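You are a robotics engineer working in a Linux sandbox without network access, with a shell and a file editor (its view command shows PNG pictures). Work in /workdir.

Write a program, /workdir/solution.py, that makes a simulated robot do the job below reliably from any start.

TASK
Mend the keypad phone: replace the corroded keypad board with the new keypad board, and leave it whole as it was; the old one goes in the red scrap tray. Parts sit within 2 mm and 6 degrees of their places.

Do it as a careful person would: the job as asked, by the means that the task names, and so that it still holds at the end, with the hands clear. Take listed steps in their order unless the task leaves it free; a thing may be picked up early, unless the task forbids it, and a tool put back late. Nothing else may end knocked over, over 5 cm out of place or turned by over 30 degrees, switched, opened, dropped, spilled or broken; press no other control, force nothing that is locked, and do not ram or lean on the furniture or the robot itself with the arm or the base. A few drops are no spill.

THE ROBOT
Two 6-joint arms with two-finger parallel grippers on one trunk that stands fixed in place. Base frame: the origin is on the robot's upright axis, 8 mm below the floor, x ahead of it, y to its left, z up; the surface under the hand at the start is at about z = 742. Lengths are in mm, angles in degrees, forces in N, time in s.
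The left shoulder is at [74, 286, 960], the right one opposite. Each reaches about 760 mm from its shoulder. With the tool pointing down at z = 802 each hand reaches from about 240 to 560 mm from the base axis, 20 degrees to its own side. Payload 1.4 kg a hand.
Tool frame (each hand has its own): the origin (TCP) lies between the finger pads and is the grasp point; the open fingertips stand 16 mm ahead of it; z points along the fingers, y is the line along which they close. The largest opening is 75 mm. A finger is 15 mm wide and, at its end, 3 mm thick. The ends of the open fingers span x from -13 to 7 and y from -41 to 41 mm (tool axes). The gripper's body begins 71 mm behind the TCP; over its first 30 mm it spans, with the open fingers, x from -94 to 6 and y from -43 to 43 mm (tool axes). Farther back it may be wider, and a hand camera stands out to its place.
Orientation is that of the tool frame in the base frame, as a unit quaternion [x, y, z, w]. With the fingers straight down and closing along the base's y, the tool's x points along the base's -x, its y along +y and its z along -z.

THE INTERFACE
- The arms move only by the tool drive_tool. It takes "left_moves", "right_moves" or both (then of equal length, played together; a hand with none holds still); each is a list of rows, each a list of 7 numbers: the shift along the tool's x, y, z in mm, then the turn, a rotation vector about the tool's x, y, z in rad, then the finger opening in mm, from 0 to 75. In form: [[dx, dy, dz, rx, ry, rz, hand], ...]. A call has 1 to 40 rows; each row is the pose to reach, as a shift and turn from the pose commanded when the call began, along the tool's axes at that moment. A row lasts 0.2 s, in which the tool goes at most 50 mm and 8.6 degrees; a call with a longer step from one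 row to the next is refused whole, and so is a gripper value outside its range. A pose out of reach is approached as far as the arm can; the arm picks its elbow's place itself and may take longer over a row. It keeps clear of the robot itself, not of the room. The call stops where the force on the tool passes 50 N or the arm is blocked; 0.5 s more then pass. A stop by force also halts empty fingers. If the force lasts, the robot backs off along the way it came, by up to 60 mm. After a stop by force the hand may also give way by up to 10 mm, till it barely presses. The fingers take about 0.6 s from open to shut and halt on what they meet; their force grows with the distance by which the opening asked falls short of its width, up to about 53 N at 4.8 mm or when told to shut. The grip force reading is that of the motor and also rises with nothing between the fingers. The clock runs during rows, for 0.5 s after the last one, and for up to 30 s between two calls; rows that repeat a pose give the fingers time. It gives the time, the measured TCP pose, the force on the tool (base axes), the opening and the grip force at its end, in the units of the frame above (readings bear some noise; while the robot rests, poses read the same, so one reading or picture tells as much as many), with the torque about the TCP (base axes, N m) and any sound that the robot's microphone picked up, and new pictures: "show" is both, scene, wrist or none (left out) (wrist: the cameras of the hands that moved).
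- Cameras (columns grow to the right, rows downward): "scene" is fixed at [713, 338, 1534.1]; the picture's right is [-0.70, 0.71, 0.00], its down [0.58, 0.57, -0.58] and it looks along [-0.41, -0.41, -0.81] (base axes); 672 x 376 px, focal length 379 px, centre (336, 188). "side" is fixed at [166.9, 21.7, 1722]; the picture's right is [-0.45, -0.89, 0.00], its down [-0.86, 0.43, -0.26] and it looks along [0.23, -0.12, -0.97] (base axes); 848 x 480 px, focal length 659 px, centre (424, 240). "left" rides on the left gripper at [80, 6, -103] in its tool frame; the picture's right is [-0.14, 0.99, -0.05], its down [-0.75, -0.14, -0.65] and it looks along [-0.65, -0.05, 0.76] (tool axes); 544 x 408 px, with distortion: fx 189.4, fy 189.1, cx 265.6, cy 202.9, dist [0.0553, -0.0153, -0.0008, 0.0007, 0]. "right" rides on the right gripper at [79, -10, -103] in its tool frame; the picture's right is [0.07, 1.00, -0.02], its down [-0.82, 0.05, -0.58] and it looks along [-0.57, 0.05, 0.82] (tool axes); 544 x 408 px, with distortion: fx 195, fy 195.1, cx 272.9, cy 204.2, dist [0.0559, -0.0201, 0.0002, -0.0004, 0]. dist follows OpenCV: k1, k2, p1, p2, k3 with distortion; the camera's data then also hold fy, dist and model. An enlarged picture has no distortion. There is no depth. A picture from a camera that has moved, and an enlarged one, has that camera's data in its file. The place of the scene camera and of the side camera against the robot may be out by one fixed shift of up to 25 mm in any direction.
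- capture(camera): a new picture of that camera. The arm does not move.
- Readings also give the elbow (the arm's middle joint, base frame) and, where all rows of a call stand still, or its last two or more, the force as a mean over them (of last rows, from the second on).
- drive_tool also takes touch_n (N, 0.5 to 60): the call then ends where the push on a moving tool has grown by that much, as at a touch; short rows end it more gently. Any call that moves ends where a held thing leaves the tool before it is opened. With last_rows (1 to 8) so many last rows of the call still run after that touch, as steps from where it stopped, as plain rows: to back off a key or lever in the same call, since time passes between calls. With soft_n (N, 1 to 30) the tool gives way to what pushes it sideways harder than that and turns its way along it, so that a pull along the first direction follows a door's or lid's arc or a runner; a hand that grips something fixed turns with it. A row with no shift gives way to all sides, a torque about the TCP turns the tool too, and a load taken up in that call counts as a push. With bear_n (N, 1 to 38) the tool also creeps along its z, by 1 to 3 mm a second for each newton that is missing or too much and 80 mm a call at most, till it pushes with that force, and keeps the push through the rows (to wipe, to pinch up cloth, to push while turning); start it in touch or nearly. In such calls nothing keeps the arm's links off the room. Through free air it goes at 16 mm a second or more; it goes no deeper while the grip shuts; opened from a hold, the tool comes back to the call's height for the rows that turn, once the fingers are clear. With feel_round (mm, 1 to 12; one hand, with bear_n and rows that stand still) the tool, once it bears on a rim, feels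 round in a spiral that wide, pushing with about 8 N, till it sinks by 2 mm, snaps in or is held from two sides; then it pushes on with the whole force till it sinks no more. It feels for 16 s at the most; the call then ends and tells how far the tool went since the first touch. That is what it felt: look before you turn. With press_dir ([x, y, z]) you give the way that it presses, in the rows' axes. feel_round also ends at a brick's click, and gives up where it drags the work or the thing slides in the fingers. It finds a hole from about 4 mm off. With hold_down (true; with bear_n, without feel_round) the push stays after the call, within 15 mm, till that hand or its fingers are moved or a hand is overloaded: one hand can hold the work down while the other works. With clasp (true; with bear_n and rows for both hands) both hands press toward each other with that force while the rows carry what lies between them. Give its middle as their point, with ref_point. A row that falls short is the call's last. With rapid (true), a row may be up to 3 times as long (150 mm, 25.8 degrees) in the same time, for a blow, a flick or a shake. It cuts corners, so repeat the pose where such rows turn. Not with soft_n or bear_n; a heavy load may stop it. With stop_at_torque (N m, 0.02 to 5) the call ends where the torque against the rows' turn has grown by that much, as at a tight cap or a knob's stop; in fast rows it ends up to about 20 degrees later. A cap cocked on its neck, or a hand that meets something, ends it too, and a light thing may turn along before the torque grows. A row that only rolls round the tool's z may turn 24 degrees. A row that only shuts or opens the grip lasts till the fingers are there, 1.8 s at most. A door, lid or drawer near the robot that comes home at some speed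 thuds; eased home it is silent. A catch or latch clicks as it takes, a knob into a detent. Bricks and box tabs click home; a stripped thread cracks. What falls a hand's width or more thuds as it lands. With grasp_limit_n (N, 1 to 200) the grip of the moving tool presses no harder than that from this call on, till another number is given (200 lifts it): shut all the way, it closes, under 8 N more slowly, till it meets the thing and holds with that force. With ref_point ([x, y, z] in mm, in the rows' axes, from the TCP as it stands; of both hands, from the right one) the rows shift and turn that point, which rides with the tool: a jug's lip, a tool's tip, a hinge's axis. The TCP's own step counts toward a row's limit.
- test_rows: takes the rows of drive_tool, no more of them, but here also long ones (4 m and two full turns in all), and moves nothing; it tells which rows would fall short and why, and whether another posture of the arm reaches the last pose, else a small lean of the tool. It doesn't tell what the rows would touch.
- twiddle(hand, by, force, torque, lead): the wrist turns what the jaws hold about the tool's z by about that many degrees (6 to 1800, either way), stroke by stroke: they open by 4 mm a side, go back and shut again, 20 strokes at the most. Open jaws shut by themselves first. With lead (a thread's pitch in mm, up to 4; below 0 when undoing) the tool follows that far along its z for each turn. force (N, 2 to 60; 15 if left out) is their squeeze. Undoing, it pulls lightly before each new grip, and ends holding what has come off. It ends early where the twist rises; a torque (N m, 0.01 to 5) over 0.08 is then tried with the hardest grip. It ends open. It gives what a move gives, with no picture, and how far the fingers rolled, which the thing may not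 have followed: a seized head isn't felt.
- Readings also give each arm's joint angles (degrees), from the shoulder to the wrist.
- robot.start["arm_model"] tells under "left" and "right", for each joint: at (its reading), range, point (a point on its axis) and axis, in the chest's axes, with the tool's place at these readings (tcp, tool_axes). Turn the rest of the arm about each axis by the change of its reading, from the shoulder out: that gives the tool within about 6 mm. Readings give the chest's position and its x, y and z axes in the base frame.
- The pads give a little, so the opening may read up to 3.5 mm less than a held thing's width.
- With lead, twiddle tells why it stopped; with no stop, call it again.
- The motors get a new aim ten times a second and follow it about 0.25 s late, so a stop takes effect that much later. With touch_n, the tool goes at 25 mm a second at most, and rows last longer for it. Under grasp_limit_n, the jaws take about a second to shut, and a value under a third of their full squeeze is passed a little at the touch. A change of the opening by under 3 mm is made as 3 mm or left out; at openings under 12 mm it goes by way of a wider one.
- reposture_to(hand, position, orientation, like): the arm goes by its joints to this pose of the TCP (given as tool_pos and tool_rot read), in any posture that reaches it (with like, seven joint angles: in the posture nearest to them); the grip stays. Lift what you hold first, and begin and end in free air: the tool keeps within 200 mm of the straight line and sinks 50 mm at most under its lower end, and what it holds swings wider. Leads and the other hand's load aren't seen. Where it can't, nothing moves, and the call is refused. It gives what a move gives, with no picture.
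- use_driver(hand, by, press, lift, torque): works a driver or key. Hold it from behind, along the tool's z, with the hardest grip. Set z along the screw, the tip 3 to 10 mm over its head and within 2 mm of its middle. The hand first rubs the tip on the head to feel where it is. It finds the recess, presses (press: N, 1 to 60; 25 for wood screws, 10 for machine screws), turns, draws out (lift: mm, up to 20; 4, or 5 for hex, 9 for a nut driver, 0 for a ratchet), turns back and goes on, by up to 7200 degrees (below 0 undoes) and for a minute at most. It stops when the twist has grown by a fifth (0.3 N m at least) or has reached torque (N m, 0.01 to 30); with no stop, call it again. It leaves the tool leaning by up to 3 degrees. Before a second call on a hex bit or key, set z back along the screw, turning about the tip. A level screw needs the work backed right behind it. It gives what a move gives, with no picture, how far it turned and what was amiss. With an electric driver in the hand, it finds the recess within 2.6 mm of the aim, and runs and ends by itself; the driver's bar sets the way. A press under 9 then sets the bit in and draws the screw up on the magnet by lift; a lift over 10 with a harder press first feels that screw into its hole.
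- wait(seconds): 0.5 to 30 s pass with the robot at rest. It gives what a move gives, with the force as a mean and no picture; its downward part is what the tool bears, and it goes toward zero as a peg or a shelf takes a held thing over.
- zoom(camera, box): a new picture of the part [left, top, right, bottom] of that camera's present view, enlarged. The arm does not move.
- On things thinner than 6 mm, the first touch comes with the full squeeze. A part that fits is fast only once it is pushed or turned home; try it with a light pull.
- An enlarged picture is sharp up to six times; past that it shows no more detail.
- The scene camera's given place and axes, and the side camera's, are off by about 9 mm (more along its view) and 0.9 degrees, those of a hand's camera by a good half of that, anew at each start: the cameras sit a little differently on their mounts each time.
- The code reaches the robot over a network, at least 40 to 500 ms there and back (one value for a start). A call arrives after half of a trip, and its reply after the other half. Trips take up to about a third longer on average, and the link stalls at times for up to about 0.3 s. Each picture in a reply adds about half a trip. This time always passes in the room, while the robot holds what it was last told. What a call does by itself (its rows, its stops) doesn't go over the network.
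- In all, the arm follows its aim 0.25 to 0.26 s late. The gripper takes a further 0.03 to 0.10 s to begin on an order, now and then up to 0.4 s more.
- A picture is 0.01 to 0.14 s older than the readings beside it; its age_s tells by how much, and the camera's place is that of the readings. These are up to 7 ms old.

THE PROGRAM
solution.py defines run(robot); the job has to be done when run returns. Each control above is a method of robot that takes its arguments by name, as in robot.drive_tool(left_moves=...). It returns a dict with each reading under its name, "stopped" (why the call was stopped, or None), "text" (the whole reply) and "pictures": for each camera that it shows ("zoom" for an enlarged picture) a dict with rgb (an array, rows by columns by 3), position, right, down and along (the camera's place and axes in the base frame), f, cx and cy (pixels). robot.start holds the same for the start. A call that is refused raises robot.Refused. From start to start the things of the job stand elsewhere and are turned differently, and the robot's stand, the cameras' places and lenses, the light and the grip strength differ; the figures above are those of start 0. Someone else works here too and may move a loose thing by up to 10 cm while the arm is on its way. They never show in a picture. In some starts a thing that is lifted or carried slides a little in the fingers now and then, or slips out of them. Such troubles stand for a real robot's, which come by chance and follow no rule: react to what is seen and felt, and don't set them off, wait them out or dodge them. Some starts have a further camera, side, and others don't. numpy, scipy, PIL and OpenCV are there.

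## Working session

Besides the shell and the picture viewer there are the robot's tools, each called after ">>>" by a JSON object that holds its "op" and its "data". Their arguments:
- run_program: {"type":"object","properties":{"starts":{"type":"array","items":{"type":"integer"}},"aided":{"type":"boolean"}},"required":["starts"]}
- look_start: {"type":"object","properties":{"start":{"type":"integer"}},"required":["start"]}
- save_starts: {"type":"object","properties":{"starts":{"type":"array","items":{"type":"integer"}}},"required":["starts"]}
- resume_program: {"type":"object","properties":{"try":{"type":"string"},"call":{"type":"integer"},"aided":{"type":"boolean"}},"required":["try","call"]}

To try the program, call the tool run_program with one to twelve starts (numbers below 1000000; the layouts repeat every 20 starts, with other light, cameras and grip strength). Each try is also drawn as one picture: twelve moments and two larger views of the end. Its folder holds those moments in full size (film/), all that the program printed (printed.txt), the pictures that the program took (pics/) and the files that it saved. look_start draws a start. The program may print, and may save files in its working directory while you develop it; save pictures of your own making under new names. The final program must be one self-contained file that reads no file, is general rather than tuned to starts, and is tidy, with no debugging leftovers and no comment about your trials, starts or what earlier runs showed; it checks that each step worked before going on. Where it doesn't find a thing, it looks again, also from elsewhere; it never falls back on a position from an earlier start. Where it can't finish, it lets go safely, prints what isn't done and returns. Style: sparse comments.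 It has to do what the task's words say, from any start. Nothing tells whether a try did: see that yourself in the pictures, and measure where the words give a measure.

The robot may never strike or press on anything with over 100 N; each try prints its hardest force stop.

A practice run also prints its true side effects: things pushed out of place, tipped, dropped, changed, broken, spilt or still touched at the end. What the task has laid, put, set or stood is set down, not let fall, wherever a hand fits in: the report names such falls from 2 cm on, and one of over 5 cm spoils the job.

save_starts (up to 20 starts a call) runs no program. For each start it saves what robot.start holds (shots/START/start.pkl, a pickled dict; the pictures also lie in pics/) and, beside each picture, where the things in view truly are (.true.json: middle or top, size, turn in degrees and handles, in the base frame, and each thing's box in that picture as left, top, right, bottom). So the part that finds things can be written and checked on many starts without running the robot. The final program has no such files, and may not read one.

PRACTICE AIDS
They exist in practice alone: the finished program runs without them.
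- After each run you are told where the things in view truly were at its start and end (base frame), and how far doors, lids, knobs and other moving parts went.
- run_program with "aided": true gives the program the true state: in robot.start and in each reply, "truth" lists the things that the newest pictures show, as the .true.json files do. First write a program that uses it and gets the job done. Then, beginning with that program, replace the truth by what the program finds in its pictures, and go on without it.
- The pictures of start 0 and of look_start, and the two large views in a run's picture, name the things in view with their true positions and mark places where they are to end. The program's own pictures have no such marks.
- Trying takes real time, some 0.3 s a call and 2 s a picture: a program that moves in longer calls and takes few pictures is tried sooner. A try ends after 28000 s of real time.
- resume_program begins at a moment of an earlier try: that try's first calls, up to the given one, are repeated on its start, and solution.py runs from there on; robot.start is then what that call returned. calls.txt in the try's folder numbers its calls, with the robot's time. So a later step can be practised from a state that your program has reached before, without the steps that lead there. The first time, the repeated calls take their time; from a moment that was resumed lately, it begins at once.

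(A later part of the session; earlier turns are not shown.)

```bash
cd /workdir && cat src/a_geom.py src/b_shapes.py src/c_vision.py
```

```text
"""Replace the keypad board of the phone. Lengths are in mm, poses are 4 x 4 matrices."""
from contextlib import contextmanager, nullcontext, suppress
from itertools import islice, product

import cv2
import numpy as np
from scipy.optimize import least_squares
from scipy.spatial.transform import Rotation


class Trouble(Exception):
    pass


# ---------------------------------------------------------------- geometry

def pose(p=(0, 0, 0), turn=(0, 0, 0)):
    T = np.eye(4)
    T[:3, :3] = cv2.Rodrigues(np.radians(turn))[0]
    T[:3, 3] = p
    return T


def flat(x=0.0, y=0.0, z=0.0, yaw=0.0):
    return pose((x, y, z), (0, 0, yaw))


def raised(T, by):
    return flat(z=by) @ T


def inv(T):
    out = np.eye(4)
    out[:3, :3] = T[:3, :3].T
    out[:3, 3] = -T[:3, :3].T @ T[:3, 3]
    return out


def apply(T, P):
    return np.asarray(P, float) @ T[:3, :3].T + T[:3, 3]


def scaled(T, factor):
    out = T.copy()
    out[:3, 3] *= factor
    return out


def rotvec(T):
    return Rotation.from_matrix(T[:3, :3]).as_rotvec()


def yaw_of(T):
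    return np.degrees(np.arctan2(T[1, 0], T[0, 0]))


def tilt_of(T):
    return np.degrees(np.arccos(np.clip(T[2, 2], -1, 1)))


def levelled(T):
    return flat(*T[:3, 3], yaw_of(T))


def as_lying(T):
    return levelled(T) if tilt_of(T) < 3 else T


def wrap(angle):
    return (angle + 180) % 360 - 180


def gap(A, B):
    """Shift (mm) and turn (degrees) that lead from A to B, in A's axes."""
    D = inv(A) @ B
    return np.r_[D[:3, 3], np.degrees(rotvec(D))]


def nudged(T, d):
    return T @ pose(d[:3], d[3:])


def apart(A, B):
    return np.linalg.norm(A[:2, 3] - B[:2, 3])


def corners(lo, hi):
    return np.array(list(product(*zip(lo, hi))), float)


def grid(*axes):
    return np.stack(np.meshgrid(*axes), -1).reshape(-1, len(axes))


# ---------------------------------------------------------------- what the things look like
# A shape is a table of edge points: place, tangent, outward normal, height of the wall below, tone.
# A tone weighs log R, G, B and strong redness so that the inside of the edge scores higher than the outside.
# Sizes are nominal, x points to the display end; the true scale is measured at run time.

DARK = (-1 / 3, -1 / 3, -1 / 3, 0)
PALE = (1, 0, 0, -1)
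GREY = (1.4, -0.8, -0.6, -3)
RED = (1, -0.7, -0.3, 0)
ORANGE = (0.8, -0.3, -0.5, 0)
GOLD = (0.7, 0, -0.7, 0)
GREEN = (-0.4, 1.2, -0.8, 0)
OLIVE = (0.3, 0.85, -1, -1.5)


def line(a, b, z, tone, wall=0.0, step=2.0):
    a, d = np.array(a, float), np.subtract(b, a)
    n = max(1, round(np.linalg.norm(d) / step))
    tx, ty = d / np.linalg.norm(d)
    return [[*(a + d * (i + 0.5) / n), z, tx, ty, 0, ty, -tx, 0, wall, *tone] for i in range(n)]


def rect(x0, x1, y0, y1, z, tone, wall=0.0, r=1.0, step=2.0):
    sides = [((x0 + r, y0), (x1 - r, y0)), ((x1, y0 + r), (x1, y1 - r)),
             ((x1 - r, y1), (x0 + r, y1)), ((x0, y1 - r), (x0, y0 + r))]
    return [row for a, b in sides for row in line(a, b, z, tone, wall, step)]


def disc(x, y, r, z, tone, n):
    turns = np.arange(n) * 2 * np.pi / n
    return [[x + r * c, y + r * s, z, -s, c, 0, c, s, 0, 0, *tone] for c, s in zip(np.cos(turns), np.sin(turns))]


def mirrored(rows):
    return [np.multiply(row, [sx, sy, 1] * 3 + [1] * 5) for row in rows for sx in (1, -1) for sy in (1, -1)]


def holder_shape():
    bracket = [((65, 14), (65, 31)), ((64, 32.15), (47, 32.15)), ((45.85, 31), (45.85, 27.5)), ((60.5, 13), (64, 13))]
    quarter = [row for a, b in bracket for row in line(a, b, 5.1, DARK, 5.1, 1)]
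    quarter += line((42, 26), (0, 26), 6, DARK, 6, 3) + line((58.9, 0), (58.9, 11), 6, DARK, 6)
    return rect(-85.15, 85.15, -50.2, 50.2, 0, GREY, r=6, step=3) + mirrored(quarter)


def cover_shape():
    window = np.negative(ORANGE)
    return (rect(-59, 59, -26, 26, 18.1, ORANGE, 18.1, 7) + rect(-44.15, -2.45, -18, 18, 18.1, window, r=3)
            + rect(7.75, 40.55, -16.2, 16.2, 18.1, window, r=2))


def frame_shape():
    return rect(-56.25, 56.25, -22.35, 22.35, 3.4, PALE, 3.4, 4.5, 1.5) + mirrored(disc(51, 16.4, 1.65, 3.4, DARK, 10))


def call_keys_shape():
    return rect(12.4, 19.6, 6.3, 16.9, 9.7, GREEN, r=1.5, step=0.7) + rect(12.4, 19.6, -16.9, -6.3, 9.7, RED, r=1.5, step=0.7)


def keypad_shape():
    rows, key = line((-22.3, 12), (-22.3, -12), 6.6, DARK, 6.6) + call_keys_shape(), np.negative(DARK)
    for x in (-16.4, -8.3, -0.2, 7.9):
        for y in (-11.6, 0, 11.6):
            rows += line((x + 3.6, y - 3.5), (x + 3.6, y + 3.5), 9.7, key, step=3.5)
        for y in (-5.8, 5.8):
            rows += line((x + 2, y - 0.5), (x - 2, y - 0.5), 9.7, key) + line((x - 2, y + 0.5), (x + 2, y + 0.5), 9.7, key)
    return rows


def display_shape():
    return rect(-12.9, 18, -15.9, 15.9, 6.1, DARK) + rect(-18.25, -14.35, -9.7, 9.7, 6.1, ORANGE)


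def earpiece_shape():
    return rect(-4.15, 4.15, -8.05, 8.05, 6.3, GOLD, 5.2, 2.5, 0.5)


def board_shape(tone, pads=False):
    rows = rect(-54.2, 54.2, -21.3, 21.3, 3.2, tone, 3.2, 4)
    for patch in ((7.6, 31, -15.6, 15.6), (34.75, 44.5, 2.9, 12.6), (36.7, 40.6, -13.6, -1.9)):
        rows += rect(*patch, 3.35, np.negative(tone))
    for i, j in product(range(5 * pads), (-1, 0, 1)):
        rows += disc(-40.63 + 8.7 * i, 11.6 * j, 2.96, 3.35, RED, 4)
    return rows


def tray_shape():
    """Without the far end, so that it fits trays of any length."""
    return [row for a, b in (((-65, -48), (60, -48)), ((60, 48), (-65, 48)), ((-77, 36), (-77, -36)))
            for row in line(a, b, 24, RED, 24)]


def finger_shape(opening):
    outline = np.array([(-40, 1.46, -25.8), (-6, -0.16, 14.1), (7, 0, 15.1), (7, 2.93, 16.2),
                        (7.6, 7.58, -12.2), (7.6, 17.58, -36)]) + (0, opening / 2, 0)
    normals = [(0, -1, 0), (0, -1, 0), (1, 0, 1), (0, 1, 0), (0, 1, 0)]
    rows = [[*(a + (b - a) * (i + 1) / (n + 1)), *((b - a) / np.linalg.norm(b - a)), *normal, 0, *DARK]
            for a, b, normal, n in zip(outline, outline[1:], normals, (16, 8, 6, 14, 10)) for i in range(n)]
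    return np.vstack([rows, np.multiply(rows, [1, -1, 1] * 3 + [1] * 5)])


class Thing:
    """Its origin is the middle of its underside. seat: (x, z) of its place in the holder, or on the frame.
    tip: height of the fingertips when it is gripped. entry: how far over its seat it is free of the phone."""

    def __init__(self, name, shape, size, tone=None, seat=(0, 0), tip=0.0, entry=0.0, squeeze=15, riders=()):
        self.name, self.shape, self.size, self.tone = name, np.array(shape), np.array(size, float), tone
        self.seat, self.tip, self.entry, self.squeeze, self.riders = flat(seat[0], 0, seat[1]), tip, entry, squeeze, riders
        self.lo, self.hi = self.size * (-0.5, -0.5, 0), self.size * (0.5, 0.5, 1)
        self.pose, self.lost, self.misses = None, False, 0

    def with_riders(self):
        return np.vstack([self.shape] + [r.shape + np.r_[r.seat[:3, 3], np.zeros(11)] for r in self.riders])

    def outline(self, margin=(0, 0)):
        """Points all over its underside, in its own axes."""
        x, y = self.hi[:2] + margin
        return grid(np.linspace(-x, x, 15), np.linspace(-y, y, 9), [0])

    def covers(self, P, margin=0):
        """How many of these points lie over or under it."""
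        return np.all(np.abs(apply(inv(self.pose), P)[..., :2]) < self.hi[:2] + margin, axis=-1).sum()

    def off(self, goal):
        """How far its corners are from where they would be at the goal: sideways and in height."""
        C = corners(self.lo, self.hi)[::2]
        d = apply(inv(goal) @ self.pose, C) - C
        return np.linalg.norm(d[:, :2], axis=1).max(), np.abs(d[:, 2]).max()


# ---------------------------------------------------------------- pictures

def shades(rgb):
    log = np.log(rgb + 14)
    return np.concatenate([log, np.maximum(log[..., :1] - log[..., 1:2] - 0.25, 0)], -1)


class Picture:
    def __init__(self, data):
        self.rgb = np.ascontiguousarray(data["rgb"])
        self.h, self.w = self.rgb.shape[:2]
        self.f = np.array([data["f"], data.get("fy", data["f"])])
        self.c = np.array([data["cx"], data["cy"]]) - 0.5
        self.dist = data.get("dist")
        self.pose = pose(data["position"])
        self.pose[:3, :3] = Rotation.from_matrix(np.c_[data["right"], data["down"], data["along"]]).as_matrix()
        self.smooth = cv2.GaussianBlur(self.rgb.astype(np.float32), (0, 0), 0.7)
        self.hidden = np.zeros((self.h, self.w), np.uint8)

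    def project(self, P):
        xy = P[..., :2] / np.maximum(P[..., 2:], 1.0)
        if self.dist is not None:
            r2 = np.minimum((xy ** 2).sum(-1, keepdims=True), 3.3)
            xy = xy * (1 + self.dist[0] * r2 + self.dist[1] * r2 ** 2)
        return xy * self.f + self.c

    def sample(self, uv):
        return cv2.remap(self.smooth, uv.astype(np.float32), None, cv2.INTER_LINEAR, borderMode=cv2.BORDER_REPLICATE)

    def shows(self, uv):
        u, v = np.moveaxis(np.round(np.clip(uv, -9, 9999)).astype(int), -1, 0)
        inside = (u > 2) & (v > 2) & (u < self.w - 3) & (v < self.h - 3)
        return inside & (self.hidden[np.clip(v, 0, self.h - 1), np.clip(u, 0, self.w - 1)] == 0)

    def hide(self, P):
        hull = cv2.convexHull(np.clip(self.project(P), -9999, 9999).astype(np.int32))
        cv2.fillConvexPoly(self.hidden, hull, 1)

    def colours(self, P):
        """The shades at a 2-d array of points in the room, and whether they are in view."""
        uv = self.project(apply(inv(self.pose), P))
        return shades(self.sample(uv)), self.shows(uv)


def blobs(pic, thing, table):
    """Poses of the patches on the table that have the thing's tone and size, the likeliest first."""
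    cell, x0, y0 = 2.5, 50, -750
    X, Y = np.meshgrid(np.arange(x0, 800, cell), np.arange(y0, -y0, cell))
    colour, seen = pic.colours(np.stack([X, Y, np.full(X.shape, table + 6 + thing.size[2] / 2)], -1))
    if not seen.any():
        return []
    tone = colour @ thing.tone
    found = []
    for level in np.arange(np.percentile(tone[seen], 15), tone[seen].max(), 0.06):
        mask = cv2.morphologyEx(((tone > level) & seen).astype(np.uint8), cv2.MORPH_CLOSE, np.ones((3, 3), np.uint8))
        for contour in cv2.findContours(mask, cv2.RETR_LIST, cv2.CHAIN_APPROX_SIMPLE)[0]:
            (u, v), (a, b), yaw = cv2.minAreaRect(contour)
            ratio = (np.array([max(a, b), min(a, b)]) + 1) * cell / (np.sort(thing.size[:2])[::-1] + 0.4 * thing.size[2])
            fill = -cv2.contourArea(contour, True) / (a * b + 1)
            if 0.75 < ratio[0] < 1.25 and 0.7 < ratio[1] < 1.45 and fill > 0.45:
                found.append((np.abs(np.log(ratio)) @ (2, 1) - fill, x0 + u * cell, y0 + v * cell, yaw + 90 * (a < b)))
    poses = []
    for _, x, y, yaw in sorted(found):
        T = flat(x, y, table + 6, yaw)
        if all(apart(T, other) > 12 for other in poses):
            poses.append(T)
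    return poses[:4]


def looks_corroded(pic, T):
    """A sound board is much greener than its metal shield, a corroded one isn't."""
    places = [grid(np.linspace(*xs, 8), (-y, y), [3.2]) for xs, y in (((-45, 0), 19), ((10, 28), 9))]
    base, shield = np.median(pic.colours(apply(T, places))[0] @ (-1, 1, 0, 0), axis=1)
    return base - shield < 0.22


def by_grille(pic, T):
    """The earpiece's pose as the dark grille in its top gives it, and whether there is such a grille."""
    xs, ys = np.arange(-4.5, 4.6, 0.15), np.arange(-7.5, 7.6, 0.15)
    P = grid(xs, ys, [6.3]).reshape(len(ys), len(xs), 3)
    red = pic.colours(apply(T, P))[0][..., 0]
    inner = np.all(np.abs(P[..., :2]) < (2, 4), axis=-1)
    dark = red < 0.55 * red[inner].min() + 0.45 * np.percentile(red, 70)
    labels = cv2.connectedComponents(dark.astype(np.uint8))[1]
    grille = P[labels == labels[inner][red[inner].argmin()]][:, :2]
    (across, along), axes = np.linalg.eigh(np.cov(grille.T, bias=True))
    if not (0.5 < across < 1.9 and 6 < along < 12):
        return T, False
    return T @ flat(*grille.mean(0), 0, wrap(2 * yaw_of(axes)) / 2), True


def shows_window(pic, T):
    """The frame's ends are much paler than the place of its display."""
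    places = [grid(xs, (-11.5, 11.5), [3.4]) for xs in ((-53, -50, 50, 53), (18, 22, 26, 30))]
    ends, window = np.median(pic.colours(apply(T, places))[0][..., 0], axis=1)
    return ends - window > 0.2


def behind_box(P, T, lo, hi):
    """Which points (camera frame) a box with pose T hides."""
    eye = inv(T)[:3, 3]
    ray = apply(inv(T), P) - eye
    ray[np.abs(ray) < 1e-9] = 1e-9
    a, b = (lo - eye) / ray, (hi - eye) / ray
    enter = np.minimum(a, b).max(1)
    return (enter < np.maximum(a, b).min(1)) & (enter < 1)


class Edges:
    """The edge points of a shape that a picture should show, and where they are found in it."""

    def __init__(self, pic, shape, T, boxes):
        eye = inv(T)[:3, 3]
        P = shape[:, 0:3].copy()
        wall_seen = ((eye - P) * shape[:, 6:9]).sum(1) > 0
        P[wall_seen, 2] -= shape[wall_seen, 9]
        C = apply(T, P)
        ok = pic.shows(pic.project(C)) & (C[:, 2] > 20)
        for box in boxes(T):
            ok &= ~behind_box(C, *box)
        self.pic, self.P, self.rows = pic, P[ok], shape[ok]
        self.uv = pic.project(C[ok])
        along = pic.project(apply(T, self.P + 0.1 * self.rows[:, 3:6])) - self.uv
        outward = pic.project(apply(T, self.P + 0.1 * self.rows[:, 6:9])) - self.uv
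        self.along = along / (np.linalg.norm(along, axis=1, keepdims=True) + 1e-12)
        normal = self.along[:, ::-1] * (1, -1)
        self.normal = normal * np.where((normal * outward).sum(1) < 0, -1, 1)[:, None]

    def profile(self, reach):
        """Along each normal: the offsets, the contrast in the edge's tone, and the plain slope."""
        s = np.arange(-reach - 1.5, reach + 1.51, 0.5)
        uv = self.uv[:, None] + self.normal[:, None] * s[:, None]
        rgb = sum(self.pic.sample(uv + k * self.along[:, None]) for k in (-1.5, 0, 1.5)) / 3
        tone = (shades(rgb) * self.rows[:, None, 10:]).sum(-1)
        slope = np.linalg.norm(rgb[:, 1:-5] + rgb[:, 2:-4] - rgb[:, 4:-2] - rgb[:, 5:-1], axis=-1)
        return s[3:-3], tone[:, :-6] - tone[:, 6:], slope

    def match(self, reach):
        s, contrast, slope = self.profile(reach)
        rows = np.arange(len(slope))
        k = (np.sqrt(np.clip(contrast, 0, None)) * np.exp(-0.7 * (s / reach) ** 2)).argmax(1)
        j = np.clip((slope * (np.abs(s - s[k][:, None]) < 1.1)).argmax(1), 1, len(s) - 2)
        a, b, c = slope[rows, j - 1], slope[rows, j], slope[rows, j + 1]
        offset = s[j] + 0.5 * np.clip((a - c) / np.minimum(2 * (a - 2 * b + c), -1e-6), -1, 1)
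        self.target = self.uv + self.normal * offset[:, None]
        self.weight = np.clip((contrast[rows, k] - 0.04) / 0.08, 0, 1) * (k > 0) * (k < len(s) - 1)

    def misfit(self, T):
        return ((self.pic.project(apply(T, self.P)) - self.target) * self.normal).sum(1)

    def jacobian(self, T):
        moved = [self.pic.project(apply(nudged(T, d), self.P)) - self.uv for d in np.eye(6) * 0.01]
        return (np.array(moved) * self.normal).sum(-1).T * 100


def coarse_fit(pic, shape, T, reach, boxes, turning):
    """The best of many shifts and turns of the shape, by the votes of its edge points."""
    e = Edges(pic, shape, T, boxes)
    if len(e.P) < 16:
        return T
    per_mm = pic.f[0] / np.linalg.norm(T[:3, 3])
    s, contrast, _ = e.profile(np.ceil(2.2 * reach * per_mm))
    width = int(reach * per_mm / 6) * 2 + 1
    votes = cv2.blur(cv2.dilate(np.clip(contrast, 0, 0.3).astype(np.float32), np.ones((1, width), np.uint8)), (width, 1))
    eye = inv(T)[:3, 3]
    ways = np.array([[1, 0, 0, 0, 0, 0], [0, 1, 0, 0, 0, 0], [*eye / np.linalg.norm(eye), 0, 0, 0], [0, 0, 0, 0, 0, 0.7 * turning]])
    steps = grid(*[np.linspace(-reach, reach, n) for n in ((13, 13, 3, 7) if turning else (17, 17, 9, 1))]) @ ways
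    k = np.clip(np.rint(2 * (steps @ e.jacobian(T).T - s[0])).astype(int), 0, len(s) - 1)
    score = votes[np.arange(len(e.P)), k].mean(1) - 0.002 * np.linalg.norm(steps, axis=1) / reach
    return nudged(T, steps[score.argmax()])


def fit(pic, shape, T, reach, boxes=lambda T: [], slack=(10, 10, 10, 5, 5, 8)):
    """The pose of a shape in the camera's frame, and the share of its edge points that agree with it.
    boxes gives, for a pose of the shape, what may stand in front of it."""
    prior = T
    while reach > 1.5:
        T = coarse_fit(pic, shape, T, reach, boxes, slack[5] > 2)
        reach /= 2.2
    for span, noise in ((7, 2.5), (5, 1.5), (4, 0.9), (3, 0.6), (3, 0.5)):
        e = Edges(pic, shape, T, boxes)
        if len(e.P) < max(16, 0.15 * len(shape)):
            return prior, 0.0
        e.match(span)
        J = e.jacobian(T)
        hold = (3 * noise / np.array(slack, float)) ** 2
        for _ in range(4):
            r = e.misfit(T)
            JW = J.T * (e.weight / (1 + (r / noise) ** 2))
            T = nudged(T, -np.linalg.solve(JW @ J + np.diag(hold), JW @ r + hold * gap(prior, T)))
    good = (np.abs(r) < 1.2) & (e.weight > 0)
    lengthwise = np.abs(e.rows[:, 6]) < 0.7
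    return T, min((good[some].sum() + 1) / (some.sum() + 2) for some in (lengthwise, ~lengthwise))
```

```bash
cd /workdir && cat src/d_hand.py src/e_eyes.py
```

```text
# ---------------------------------------------------------------- the arms

DOWN = pose(turn=(0, 180, 0))
FINGERTIP = np.array([7.0, 0, 16])
FINGER_HEEL = np.array([-6.0, 0, 14])
FINGER_HULL = np.array([(8.5, -1, 17.5), (8.5, 4.5, 17.5), (-7, -1, 17.5), (-7, 4.5, 17.5),
                        (9, -1, -55), (9, 27, -55), (-70, -1, -55), (-70, 27, -55)])
BODY = (-94, -50, -80), (6, 50, -66)
CAMERA_HULL = grid(np.linspace(68, 105, 7), (-18, 18), np.linspace(-130, -92, 7))
HAND_HULL = np.vstack([CAMERA_HULL, corners(*BODY), FINGERTIP])
WRIST = np.array([-44.0, 0, -240])
SHELF = (168, 855)  # front and top of the robot's own platform
JOINTS = [0, 1, 3, 4, 5, 6]
STIFFNESS = np.array([80, 80, 80, 10, 10, 10]) * 1000.0  # N mm / rad
# Swinging the command to and fro across each joint's friction lets the joint creep to the middle.
SHAKE = np.radians([0.5, 1.4, -0.9, 0.6, 0.8, 0.8])
FADE = np.linspace(1.4, 0.3, 14)


def grasp_pose(tip, lean=0, flip=0):
    """The tool's pose over a thing, with the lowest corner of the fingertips at the height tip."""
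    T = pose((0.12 * lean - 6, 0, 0), (0, -lean, 0)) @ DOWN @ pose(-FINGERTIP)
    return flat(z=tip - min(apply(T, FINGER_HEEL)[2], 0), yaw=flip) @ T


def off_shelf(T):
    """The nearest pose in which the hand is clear of the platform."""
    depths = SHELF - apply(T, HAND_HULL)[:, ::2]
    x, z = depths[np.all(depths > 0, axis=1)].max(axis=0, initial=0)
    return (flat(x) if x < z else flat(z=z)) @ T


class Chain:
    def __init__(self, start, name):
        model, axes, origin = start["arm_model"][name], np.array(start["chest axes"]), np.array(start["chest position"])
        self.q0 = np.radians(model["at"])[JOINTS]
        self.points = np.array(model["point"])[JOINTS] @ axes + origin
        self.axes = np.array(model["axis"])[JOINTS] @ axes
        self.axes /= np.linalg.norm(self.axes, axis=1, keepdims=True)
        self.tool = pose(np.array(model["tcp"]) @ axes + origin)
        self.tool[:3, :3] = Rotation.from_matrix((np.array(model["tool_axes"]) @ axes).T).as_matrix()
        self.limits = np.array(model["range"], float)[JOINTS]
        self.limits[2, 0] = 32  # the elbow stays bent

    def forward(self, q):
        T, points, axes = np.eye(4), [], []
        for point, axis, angle in zip(self.points, self.axes, np.degrees(q - self.q0)):
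            points.append(apply(T, point))
            axes.append(T[:3, :3] @ axis)
            turn = pose(turn=axis * angle)
            turn[:3, 3] = point - turn[:3, :3] @ point
            T = T @ turn
        T = T @ self.tool
        return T, np.hstack([np.cross(axes, T[:3, 3] - points), axes]).T

    def inverse(self, T, q):
        for _ in range(20):
            now, J = self.forward(q)
            step = np.linalg.lstsq(J, np.r_[T[:3, 3] - now[:3, 3], rotvec(T @ inv(now))], rcond=None)[0]
            size = np.abs(step).max()
            q = q + step * 0.5 / max(size, 0.5)
            if size < 1e-4:
                return q
        raise Trouble("a pose is out of reach")

    def allows(self, q):
        T = self.forward(q)[0]
        at_pedestal = np.linalg.norm(apply(T, HAND_HULL)[:, :2] - self.points[0, :2], axis=1).min() < 70
        margin = (np.degrees(q)[:, None] - self.limits) * (1, -1)
        return margin.min() > 6 and np.allclose(off_shelf(T), T) and not at_pedestal

    def bearing(self, T):
        """The direction from the shoulder to the tool, and the tool's heading against it."""
        x, y = T[:2, 3] - self.points[0, :2]
        direction = np.degrees(np.arctan2(y, x))
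        return direction, wrap(yaw_of(T @ DOWN) - direction)


class Hand:
    """aim is the reading at which the arm would settle; offsets turn read joint angles into true ones."""

    def __init__(self, robot, name):
        self.robot, self.name, self.side = robot, name, 1 if name == "left" else -1
        self.chain = Chain(robot.start, name)
        self.q, self.offsets = self.chain.q0, np.zeros(6)
        self.note(robot.start)
        self.aim, self.opening = self.reading, 75
        self.lens = Picture(robot.start["pictures"][name])
        self.eye = inv(self.reading) @ self.lens.pose
        self.held = self.grip = None
        self.load, self.unloaded = np.zeros(3), self.aim
        self.parked = False

    def note(self, reply):
        self.reading = pose(reply[self.name + "_tool_pos"])
        self.reading[:3, :3] = Rotation.from_quat(reply[self.name + "_tool_rot"]).as_matrix()
        self.q = self.chain.inverse(self.reading, np.radians(reply[self.name + "_joint angles"])[JOINTS])
        self.width = reply[self.name + "_gripper_width"]

    @property
    def tool(self):
        return self.chain.forward(self.q + self.offsets)[0]

    @property
    def camera(self):
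        return self.tool @ self.eye

    def anchor(self, tool):
        self.offsets = self.chain.inverse(tool, self.q) - self.q

    def wound(self, q, force):
        """The command at which the soft joints, held at q, push with this force."""
        return q + force @ self.chain.forward(q + self.offsets)[1][:3] / STIFFNESS

    def reaches(self, T, force=None):
        direction, heading = self.chain.bearing(T)
        if abs(heading) > 135 or np.linalg.norm(apply(T, WRIST) - self.chain.points[1]) > 530:
            return False
        try:
            q = self.chain.inverse(T, np.radians([direction, 25, 100, 55, 90, -heading])) - self.offsets
        except Trouble:
            return False
        return self.chain.allows(q) and (force is None or self.chain.allows(self.wound(q, force)))

    def send(self, poses, **options):
        for i in range(0, len(poses), 40):
            steps = [inv(self.aim) @ T for T in poses[i:i + 40]]
            rows = [[float(v) for v in (*D[:3, 3], *rotvec(D), self.opening)] for D in steps]
            try:
                reply = self.robot.drive_tool(**{self.name + "_moves": rows}, **options)
            except self.robot.Refused as refusal:
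                raise Trouble(f"a move was refused: {refusal}") from refusal
            self.note(reply)
            if reply["stopped"]:
                self.aim, self.load = self.reading, np.zeros(3)
                raise Trouble(f"the {self.name} arm {reply['stopped']}")
            if "out of reach" in reply["text"]:
                self.relax()
                raise Trouble(f"the {self.name} arm fell short")
            self.aim = poses[i + len(rows) - 1]

    def relax(self):
        """Makes the present pose the commanded one."""
        self.aim, self.load = self.reading, np.zeros(3)
        with suppress(self.robot.Refused):
            self.note(self.robot.reposture_to(hand=self.name, position=self.aim[:3, 3].tolist(),
                                              orientation=Rotation.from_matrix(self.aim[:3, :3]).as_quat().tolist(),
                                              like=np.insert(np.degrees(self.q), 2, 0).tolist()))

    def path(self, A, B, step, turn):
        """A straight path that turns the way round that the wrist allows."""
        yaws = [sum(self.chain.bearing(T)) for T in (A, B)]
        first, last = (inv(flat(*T[:3, 3], yaw)) @ T for T, yaw in zip((A, B), yaws))
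        tilt, shift = gap(first, last), B[:3, 3] - A[:3, 3]
        n = int(max(np.linalg.norm(shift) / step, (abs(yaws[1] - yaws[0]) + np.linalg.norm(tilt)) / min(step, turn))) + 1
        ease = [t * t * (3 - 2 * t) for t in np.arange(1, n + 1) / n]
        return [flat(*(A[:3, 3] + t * shift), yaws[0] + t * (yaws[1] - yaws[0])) @ nudged(first, t * tilt) for t in ease]

    def go(self, *targets, step=25, settle=False, shake=False, touching=False):
        """Moves the tool through true poses. Returns how far it stays above its aim."""
        q = self.chain.inverse(self.aim, self.q) + self.offsets
        joints = []
        for A, B in zip((self.chain.forward(q)[0], *targets), targets):
            for T in self.path(A, B, step, 2.5 if shake else 5):
                q = self.chain.inverse(T, q)
                joints.append(q - self.offsets)
        swing = [FADE[0] * shake] * len(joints)
        if settle or shake:
            swing += [*FADE, 0]
            joints += joints[-1:] * (len(FADE) + 1)
        self.parked = False
        signs = (-1) ** np.arange(len(joints))[::-1]
        self.send([off_shelf(self.chain.forward(q + SHAKE * a)[0]) for q, a in zip(joints, signs * swing)])
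        short = self.reading[2, 3] - self.aim[2, 3]
        miss = gap(self.aim, self.reading)
        if not touching and np.linalg.norm(miss[:3]) > 15:
            self.aim = self.reading
        elif not touching and (settle or shake):
            self.aim = nudged(self.aim, 0.5 * miss)
        return short

    def bear(self, force):
        """Presses with this force on what the fingertips touch."""
        if not self.load.any():
            self.unloaded = self.aim
        q = self.chain.inverse(self.unloaded, self.q)
        forces = np.linspace(self.load, force, int(np.linalg.norm(force - self.load) / 2) + 2)
        self.load = forces[-1]
        self.send([self.chain.forward(self.wound(q, f))[0] for f in (*forces, self.load)])

    def fingers(self, opening, **options):
        self.opening = min(opening, 75)
        self.send([self.aim] * 2, **options)

    def masked(self, pic):
        pic.pose = self.camera
        for side in (1, -1):
            pic.hide(apply(inv(self.eye), (FINGER_HULL + (0, self.width / 2, 0)) * (1, side, 1)))
        pic.hide(apply(inv(self.eye), corners(*BODY)))
        return pic

    def wide_view(self):
        pic = self.masked(Picture(self.robot.capture(camera=self.name)["pictures"][self.name]))
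        if self.held:
            pic.hide(apply(inv(self.eye) @ self.grip, corners(self.held.lo - 3, self.held.hi + 3)))
        return pic

    def zoom(self, points):
        """An enlarged picture of these points in the room."""
        size = np.array([self.lens.w, self.lens.h])
        uv = np.clip(self.lens.project(apply(inv(self.camera), points)), 0, size)
        half = size * np.clip((np.ptp(uv, axis=0) / size).max(), 0.18, 1) / 2
        middle = np.clip((uv.min(0) + uv.max(0)) / 2, half, size - half)
        box = [int(round(v)) for v in (*(middle - half), *(middle + half))]
        return Picture(self.robot.zoom(camera=self.name, box=box)["pictures"]["zoom"])

    def calibrate_eye(self):
        """Finds where the camera truly sits from the outline of the open fingers."""
        pic = self.zoom(apply(self.tool, corners((-25, -55, -15), (20, 55, 25))))
        T, quality = fit(pic, finger_shape(self.opening), inv(self.eye), 14, slack=(10, 10, 10, 0.6, 0.6, 0.6))
        if quality > 0.6:
            self.eye = inv(T)
        return quality > 0.6


# ---------------------------------------------------------------- where things are

PLATE = 8        # thickness of the holder's plate
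SURE = 0.62      # share of edge points that a fit needs
ROOM = (10, 18)  # free margin round a thing: at its ends, and at its sides for the fingers
LEANS = (0, 5, -5, 10, -10, 15, -15, 20, -20, 25, 30, 35, -25, -30, -35)


class Bench:
    def __init__(self, robot):
        self.robot = robot
        self.hands = [Hand(robot, "left"), Hand(robot, "right")]
        self.holder = Thing("phone holder", holder_shape(), (170, 100, 0))
        self.cover = Thing("front cover", cover_shape(), (118, 52, 18.1), ORANGE, (0, 6.55), 4, 22, 45)
        self.keypad = Thing("keypad", keypad_shape(), (44, 38.5, 6.5), DARK, (-23, 3.4), 0.8, 8, 2)
        self.display = Thing("display", display_shape(), (39, 35, 6), DARK, (22.4, 3.4), 0.8, 8, 8)
        self.earpiece = Thing("earpiece", earpiece_shape(), (8, 16, 6), GOLD, (50.1, 3.4), 3, 8, 8)
        riders = [self.keypad, self.display, self.earpiece]
        self.frame = Thing("mid frame", frame_shape(), (112, 44, 3.4), GREY, (0, 12.3), -2, 10, 18, riders)
        self.old = Thing("corroded board", board_shape(OLIVE), (108, 42, 3.2), OLIVE, (0, 9), -1.3, 13, 18)
        self.new = Thing("new board", board_shape(GREEN, True), (108, 42, 3.2), GREEN, (0, 9), -1.3, 13, 18)
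        self.tray = Thing("scrap tray", tray_shape(), (154, 96, 24), RED)
        self.rest = Thing("board rest", [], (115, 100, 8))
        self.parts = [self.cover, self.frame, self.old, self.new]
        self.table = 740.0  # a rough figure until the holder has been seen
        self.scale = 1.0
        self.views, self.sightings, self.touches = [], [], []
        self.last_picture = None

    def seat(self, part):
        base = self.frame.pose if part in self.frame.riders else self.holder.pose
        return base @ scaled(part.seat, self.scale)

    def local(self, T):
        return (inv(self.holder.pose) @ T)[:3, 3]

    def besides(self, part):
        return [t for t in (self.holder, self.tray, self.rest, *self.parts) if t is not part and t.pose is not None]

    # -------- getting about

    def other(self, hand):
        return self.hands[hand is self.hands[0]]

    def nearer_first(self, place):
        return sorted(self.hands, key=lambda hand: -hand.side * place[1, 3])

    def park(self, hand):
        if not hand.parked:
            self.travel(hand, flat(250, 400 * hand.side, self.table + 190) @ DOWN, alone=False)
            hand.parked = True

    def travel(self, hand, target, alone=True, settle=False):
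        """Rises, crosses in front of the leaflet that stands behind the phone, and comes down on the target."""
        if alone:
            self.park(self.other(hand))
        lowest = self.table + 80
        if hand.held:
            lowest = self.carry_height(hand.held) + (target[2, 3] - (target @ hand.grip)[2, 3])
        ends = [raised(T, max(0, lowest - T[2, 3])) for T in (hand.tool, target)]
        way = []
        if apart(*ends) > 25 or np.abs(gap(*ends)[3:]).max() > 12:
            lanes = ([self.drawn_back(T, x) for x in (40, 65, 90)] for T in ends if apart(*ends) > 60)
            way = [ends[0], *(next(filter(hand.reaches, lane), lane[0]) for lane in lanes), ends[1]]
        hand.go(*way, target, step=18 if hand.held else 30, settle=settle)

    def carry_height(self, part):
        return self.table + (45 if part in (self.cover, *self.frame.riders) else 35)

    def drawn_back(self, T, x=40):
        if self.holder.pose is None:
            return T
        return pose(-max(0, self.local(T)[0] - x) * self.holder.pose[:3, 0]) @ T

    def clear_of_leaflet(self, tool):
        x, y, z = apply(inv(self.holder.pose) @ tool, np.vstack([HAND_HULL, WRIST - (45, 0, 0)])).T
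        return np.all((x < 115 + 0.58 * z) | (np.abs(y) > 260))

    def lookout(self, hand, place, height=170):
        """Takes the hand to where it overlooks a place, if it can."""
        if self.holder.pose is None:
            T = flat(270, place[1, 3], self.table + 200)
        else:
            T = self.drawn_back(flat(*place[:2, 3], self.table + height, yaw_of(self.holder.pose)))
        T[:2, 3] = np.clip(T[:2, 3], (255, -480), (480, 480))
        lean = next((lean for lean in LEANS if hand.reaches(T @ grasp_pose(0, lean))), None)
        if lean is not None:
            hand.opening = 75
            self.travel(hand, T @ grasp_pose(0, lean))
            hand.note(self.robot.wait(seconds=0.5))
        return lean is not None

    # -------- looking

    def picture(self, hand, things, margin):
        points = np.vstack([apply(T, corners(thing.lo - (margin, margin, 0), thing.hi + (margin, margin, 0))) for thing, T in things])
        return hand.masked(hand.zoom(points))

    def measure(self, hand, pic, thing, guess, reach):
        def to_camera(T):
            return scaled(inv(hand.camera) @ T, 1 / self.scale)

        def boxes(T):
            along = T @ inv(to_camera(guess))
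            return [(B if p is hand.held else along @ B, p.lo - 1, p.hi + (1, 1, 7 if p.riders else 0)) for p, B in above]

        above = [(p, to_camera(p.pose)) for p in self.parts
                 if p is not thing and p.pose is not None and (thing in (self.holder, self.tray) or p is hand.held)]
        T, quality = fit(pic, thing.with_riders(), to_camera(guess), reach, boxes)
        if thing.riders:
            T, outline = fit(pic, thing.shape, T, 0, lambda T: boxes(T) + [(T @ r.seat, r.lo, r.hi) for r in thing.riders])
            quality = 0.75 * outline + 0.25 * quality
        T = hand.camera @ scaled(T, self.scale)
        if thing in (self.tray, *self.frame.riders):
            T = self.grounded(hand, thing, T)
        if thing is self.earpiece:
            T, grille = by_grille(pic, T)
            if grille and thing is hand.held:  # the fingers hide much of its outline
                quality = 1.0
        return T, quality

    def grounded(self, hand, thing, T):
        """A thing whose picture doesn't tell its distance lies on the first top that the line of sight meets."""
        def at(level):
            return levelled(pose(ray * (level - T[2, 3]) / ray[2]) @ T) if abs(T[2, 3] - level) < 40 else T

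        ray = T[:3, 3] - hand.camera[:3, 3]
        if thing is hand.held:
            return at(thing.pose[2, 3]) @ inv(levelled(thing.pose)) @ thing.pose
        for base in (self.frame, self.holder) if thing in self.frame.riders else ():
            place = at(base.pose[2, 3] + base.size[2])
            if base.covers(place[:3, 3]):
                return place
        return at(self.table)

    def locate(self, hand, pic, thing, reaches):
        """The pose of a thing that is near where it was thought to be, or None."""
        likely = []
        for reach in reaches:
            T, quality = self.measure(hand, pic, thing, thing.pose, reach)
            jump = np.abs(gap(thing.pose, T)).max()
            if quality > SURE + max(jump - 6, 0) / 120:
                return T
            if quality > 0.35 and jump < 3:
                likely.append(T)
        return likely[0] if likely else None

    def track(self, hand, pic, thing, reaches=(4, 14)):
        T = self.locate(hand, pic, thing, reaches)
        thing.lost = T is None
        if not thing.lost:
            thing.pose = T
        return not thing.lost

    def look(self, hand, thing=None, anchoring=True):
        """One picture for what the hand holds, the hand's own place over the holder, and one more thing."""
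        if hand.held:
            hand.held.pose = hand.tool @ hand.grip
        at_holder = anchoring and apart(hand.tool, self.holder.pose) < 80
        subjects = [t for t in (hand.held, self.holder if at_holder else None, thing) if t]
        pic = self.last_picture = self.picture(hand, [(t, t.pose) for t in subjects], 5 if at_holder else 14)
        if hand.held:
            if not self.track(hand, pic, hand.held) and hand.held is not self.keypad:  # a grip squashes its keys
                raise Trouble(f"the {hand.held.name} isn't seen in the hand")
            hand.grip = inv(hand.tool) @ hand.held.pose
        if at_holder:
            self.anchor(hand, pic)
        return thing is None or self.track(hand, pic, thing)

    def anchor(self, hand, pic, landmark=None):
        landmark = landmark or self.holder
        T = self.locate(hand, pic, landmark, (4, 25, 12))
        if T is None:
            raise Trouble(f"the {landmark.name} isn't seen")
        hand.anchor(landmark.pose @ inv(T) @ hand.tool)
        pic.pose = hand.camera
        if hand.held:
            hand.held.pose = hand.tool @ hand.grip

    def on_bench(self, T):
        """False for the drawings on the leaflet and the like."""
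        if not self.sightings:
            return tilt_of(T) < 20 and abs(T[2, 3] - self.table - 10) < 45
        x, y, z = self.local(T)
        return tilt_of(T) < 45 and -28 < z < 40 and (x < 135 or abs(y) > 170)

    def plausible(self, pic, thing, T):
        if thing in (self.old, self.new) and looks_corroded(pic, T) != (thing is self.old):
            return False
        if thing is self.earpiece and not by_grille(pic, T)[1] or thing is self.frame and not shows_window(pic, T):
            return False
        return self.on_bench(T) and (thing is not self.tray or apart(T, self.holder.pose) > 80)

    def guesses(self, hand, thing, closely):
        """Pictures, each with poses to try: on patches of the thing's colour, then round where it was lost."""
        self.views.append(hand.wide_view())
        heading = yaw_of(thing.pose if thing is self.frame else hand.tool @ DOWN)
        for blob in filter(self.on_bench, blobs(self.views[-1], thing, self.table)):
            poses = [blob @ flat(yaw=yaw) for yaw in range(0, 360, 90 if thing in self.frame.riders else 180)]
            if thing in (self.tray, self.frame):
                poses = [T for T in poses if abs(wrap(yaw_of(T) - heading)) <= 90]
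            yield self.picture(hand, [(thing, blob)], 25), poses
        if closely:
            last = flat(*thing.pose[:2, 3], self.table + 12, yaw_of(thing.pose))
            shifts = product((0, -20, 20, -40, 40), range(-60, 61, 20), (0, -18, 18), (0, -22, 22))
            poses = [last @ flat(x, y, 0, yaw) @ pose(turn=(roll, 0, 0)) for x, y, yaw, roll in shifts]
            yield self.picture(hand, [(thing, last)], 60), poses

    def spot(self, hand, thing, closely=False):
        """Looks for a thing in the whole of the hand's view."""
        best, found = SURE, None
        for pic, poses in self.guesses(hand, thing, closely):
            for guess in poses:
                T, quality = self.measure(hand, pic, thing, guess, 14)
                if quality > 0.45:
                    T, quality = self.measure(hand, pic, thing, T, 4)
                if quality > best and self.plausible(pic, thing, T):
                    best, found = quality, T
            if best > 0.78:
                break
        if found is not None:
            thing.pose, thing.lost = found, False
        return found is not None

    def search(self, thing):
        def places():
            row = flat(350) if self.holder.pose is None else self.holder.pose
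            last = row if thing.pose is None else thing.pose
            if thing.pose is not None:
                yield last
            for camera in ("scene", "side"):
                if camera in self.robot.start["pictures"]:
                    yield from blobs(Picture(self.robot.capture(camera=camera)["pictures"][camera]), thing, self.table)[:2]
            yield from sorted((row @ flat(x, y) for x in (30, -70) for y in range(-360, 361, 120)), key=lambda T: apart(T, last))

        for place in places():
            hand = self.nearer_first(place)[0]
            if self.lookout(hand, place) and self.spot(hand, thing, place is thing.pose and thing is not self.tray):
                return
        raise Trouble(f"the {thing.name} isn't found")

    def bare_table(self):
        """A test of points for having had the table's colour when they were last seen."""
        cell, xs, ys = 5, np.arange(-250, 120, 5), np.arange(-520, 520, 5)
        points = apply(self.holder.pose, grid(xs, ys, [-PLATE])).reshape(len(ys), len(xs), 3)
        beside = (np.abs(xs) < 70) & (np.abs(np.abs(ys) - 200) < 130)[:, None]
        bare = np.zeros(beside.shape, bool)
        for view in self.views[-12:]:
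            colour, shown = view.colours(points)
            colour = colour[..., :3]
            if (shown & beside).sum() > 400:
                bare[shown] = np.ptp(colour[shown] - np.median(colour[shown & beside], axis=0), axis=1) < 0.2

        def test(P):
            i, j = np.rint((apply(inv(self.holder.pose), P)[:, :2] - (xs[0], ys[0])) / cell).astype(int).T
            return bare[j, i].mean() > 0.95

        return test

    def spots(self, part, near, yaws=(0,)):
        """Places where the part and the fingers round it would meet only the table, the nearest first."""
        bare = self.bare_table()
        places = [self.holder.pose @ flat(x, y, -PLATE) for x in range(-140, 31, 15) for y in range(-405, 406, 15)]
        for place, yaw in product(sorted(places, key=lambda T: apart(T, near)), yaws):
            P = apply(place @ flat(yaw=yaw), part.outline(ROOM))
            if bare(P) and not any(thing.covers(P, 8) for thing in self.besides(part)):
                yield place @ flat(yaw=yaw)

    # -------- first survey

    def upright(self, hand):
        """The smallest lean at which the hand can work on the phone, or None."""
        return next((a for a in LEANS if all(hand.reaches(self.holder.pose @ grasp_pose(z, a)) for z in (0, 60))), None)

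    def touch_plate(self, hand, lean):
        """The scale of the phone follows from a picture taken with the fingertips on the holder's plate.
        An arm that sticks short of the plate gives too small a scale, so the largest counts."""
        for depth in (7, 11, 15, 19):
            if hand.go(self.holder.pose @ grasp_pose(-depth, lean), step=8, settle=True, touching=True) > 5.5:
                break
        self.look(hand)
        tips = apply(inv(self.holder.pose) @ hand.tool, FINGERTIP + [(0, y, 0) for y in (-39, 39)])
        eye = self.local(hand.camera)[2]
        scale = self.scale * (eye - tips[:, 2].min()) / eye
        if not 0.88 < scale < 1.12:
            raise Trouble("the holder's plate isn't felt where it is seen")
        self.touches.append(scale)
        self.scale = max(self.touches)
        self.anchor(hand, self.last_picture)

    def remember(self, hand):
        self.sightings.append((hand, hand.q, scaled(inv(hand.camera) @ self.holder.pose, 1 / self.scale)))

    def reconcile(self):
        """The holder's pose and the joint offsets that agree best with all sightings."""
        def misfit(x):
            out = [x[4:] / np.radians(2.5)]
            for hand, q, seen in self.sightings:
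                tool = hand.chain.forward(q + x[4:].reshape(2, 6)[self.hands.index(hand)])[0]
                out.append(gap(flat(*x[:4]), tool @ hand.eye @ scaled(seen, self.scale)) / (2, 2, 2, 0.7, 0.7, 0.7))
            return np.concatenate(out)

        x = least_squares(misfit, np.r_[self.holder.pose[:3, 3], yaw_of(self.holder.pose), np.zeros(12)], x_scale="jac").x
        self.holder.pose, self.table = flat(*x[:4]), x[2] - PLATE
        self.cover.pose = self.seat(self.cover)
        for hand, offsets in zip(self.hands, x[4:].reshape(2, 6)):
            hand.offsets = offsets

    def calibrate(self, hand):
        for x, y in ((-20, 130), (-20, 200), (-60, 40), (-60, 280)):
            if self.lookout(hand, self.holder.pose @ flat(x, y * hand.side)) and hand.calibrate_eye() and self.spot(hand, self.cover):
                break
        else:
            raise Trouble(f"the {hand.name} camera doesn't show the fingers and the phone")
        self.holder.pose = self.cover.pose @ inv(self.cover.seat)
        self.remember(hand)
        self.reconcile()
        lean = self.upright(hand)
        if lean is not None:
            self.travel(hand, self.holder.pose @ grasp_pose(55, lean), settle=True)
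            self.anchor(hand, self.picture(hand, [(self.cover, self.cover.pose)], 30), self.cover)
            self.look(hand)
            self.remember(hand)
            hand.go(self.holder.pose @ grasp_pose(40, lean), settle=True)
            self.touch_plate(hand, lean)
            self.remember(hand)
            hand.go(self.holder.pose @ grasp_pose(55, lean))
            self.reconcile()

    def survey(self):
        self.sightings, self.touches = [], []
        for hand in self.hands:
            hand.offsets = np.zeros(6)
            self.park(hand)
        self.search(self.cover)
        self.holder.pose = levelled(self.cover.pose) @ inv(self.cover.seat)
        first, second = self.nearer_first(self.holder.pose)
        self.calibrate(first)
        self.calibrate(second)
        self.views = []
        for hand in (second, first):
            thing = self.tray if hand.side > 0 else self.new
            if not (self.lookout(hand, self.holder.pose @ flat(-40, 220 * hand.side)) and self.spot(hand, thing)):
                self.search(thing)
        self.rest.pose = levelled(self.new.pose)
        for part in (self.frame, self.old):
            part.pose = self.seat(part)
```

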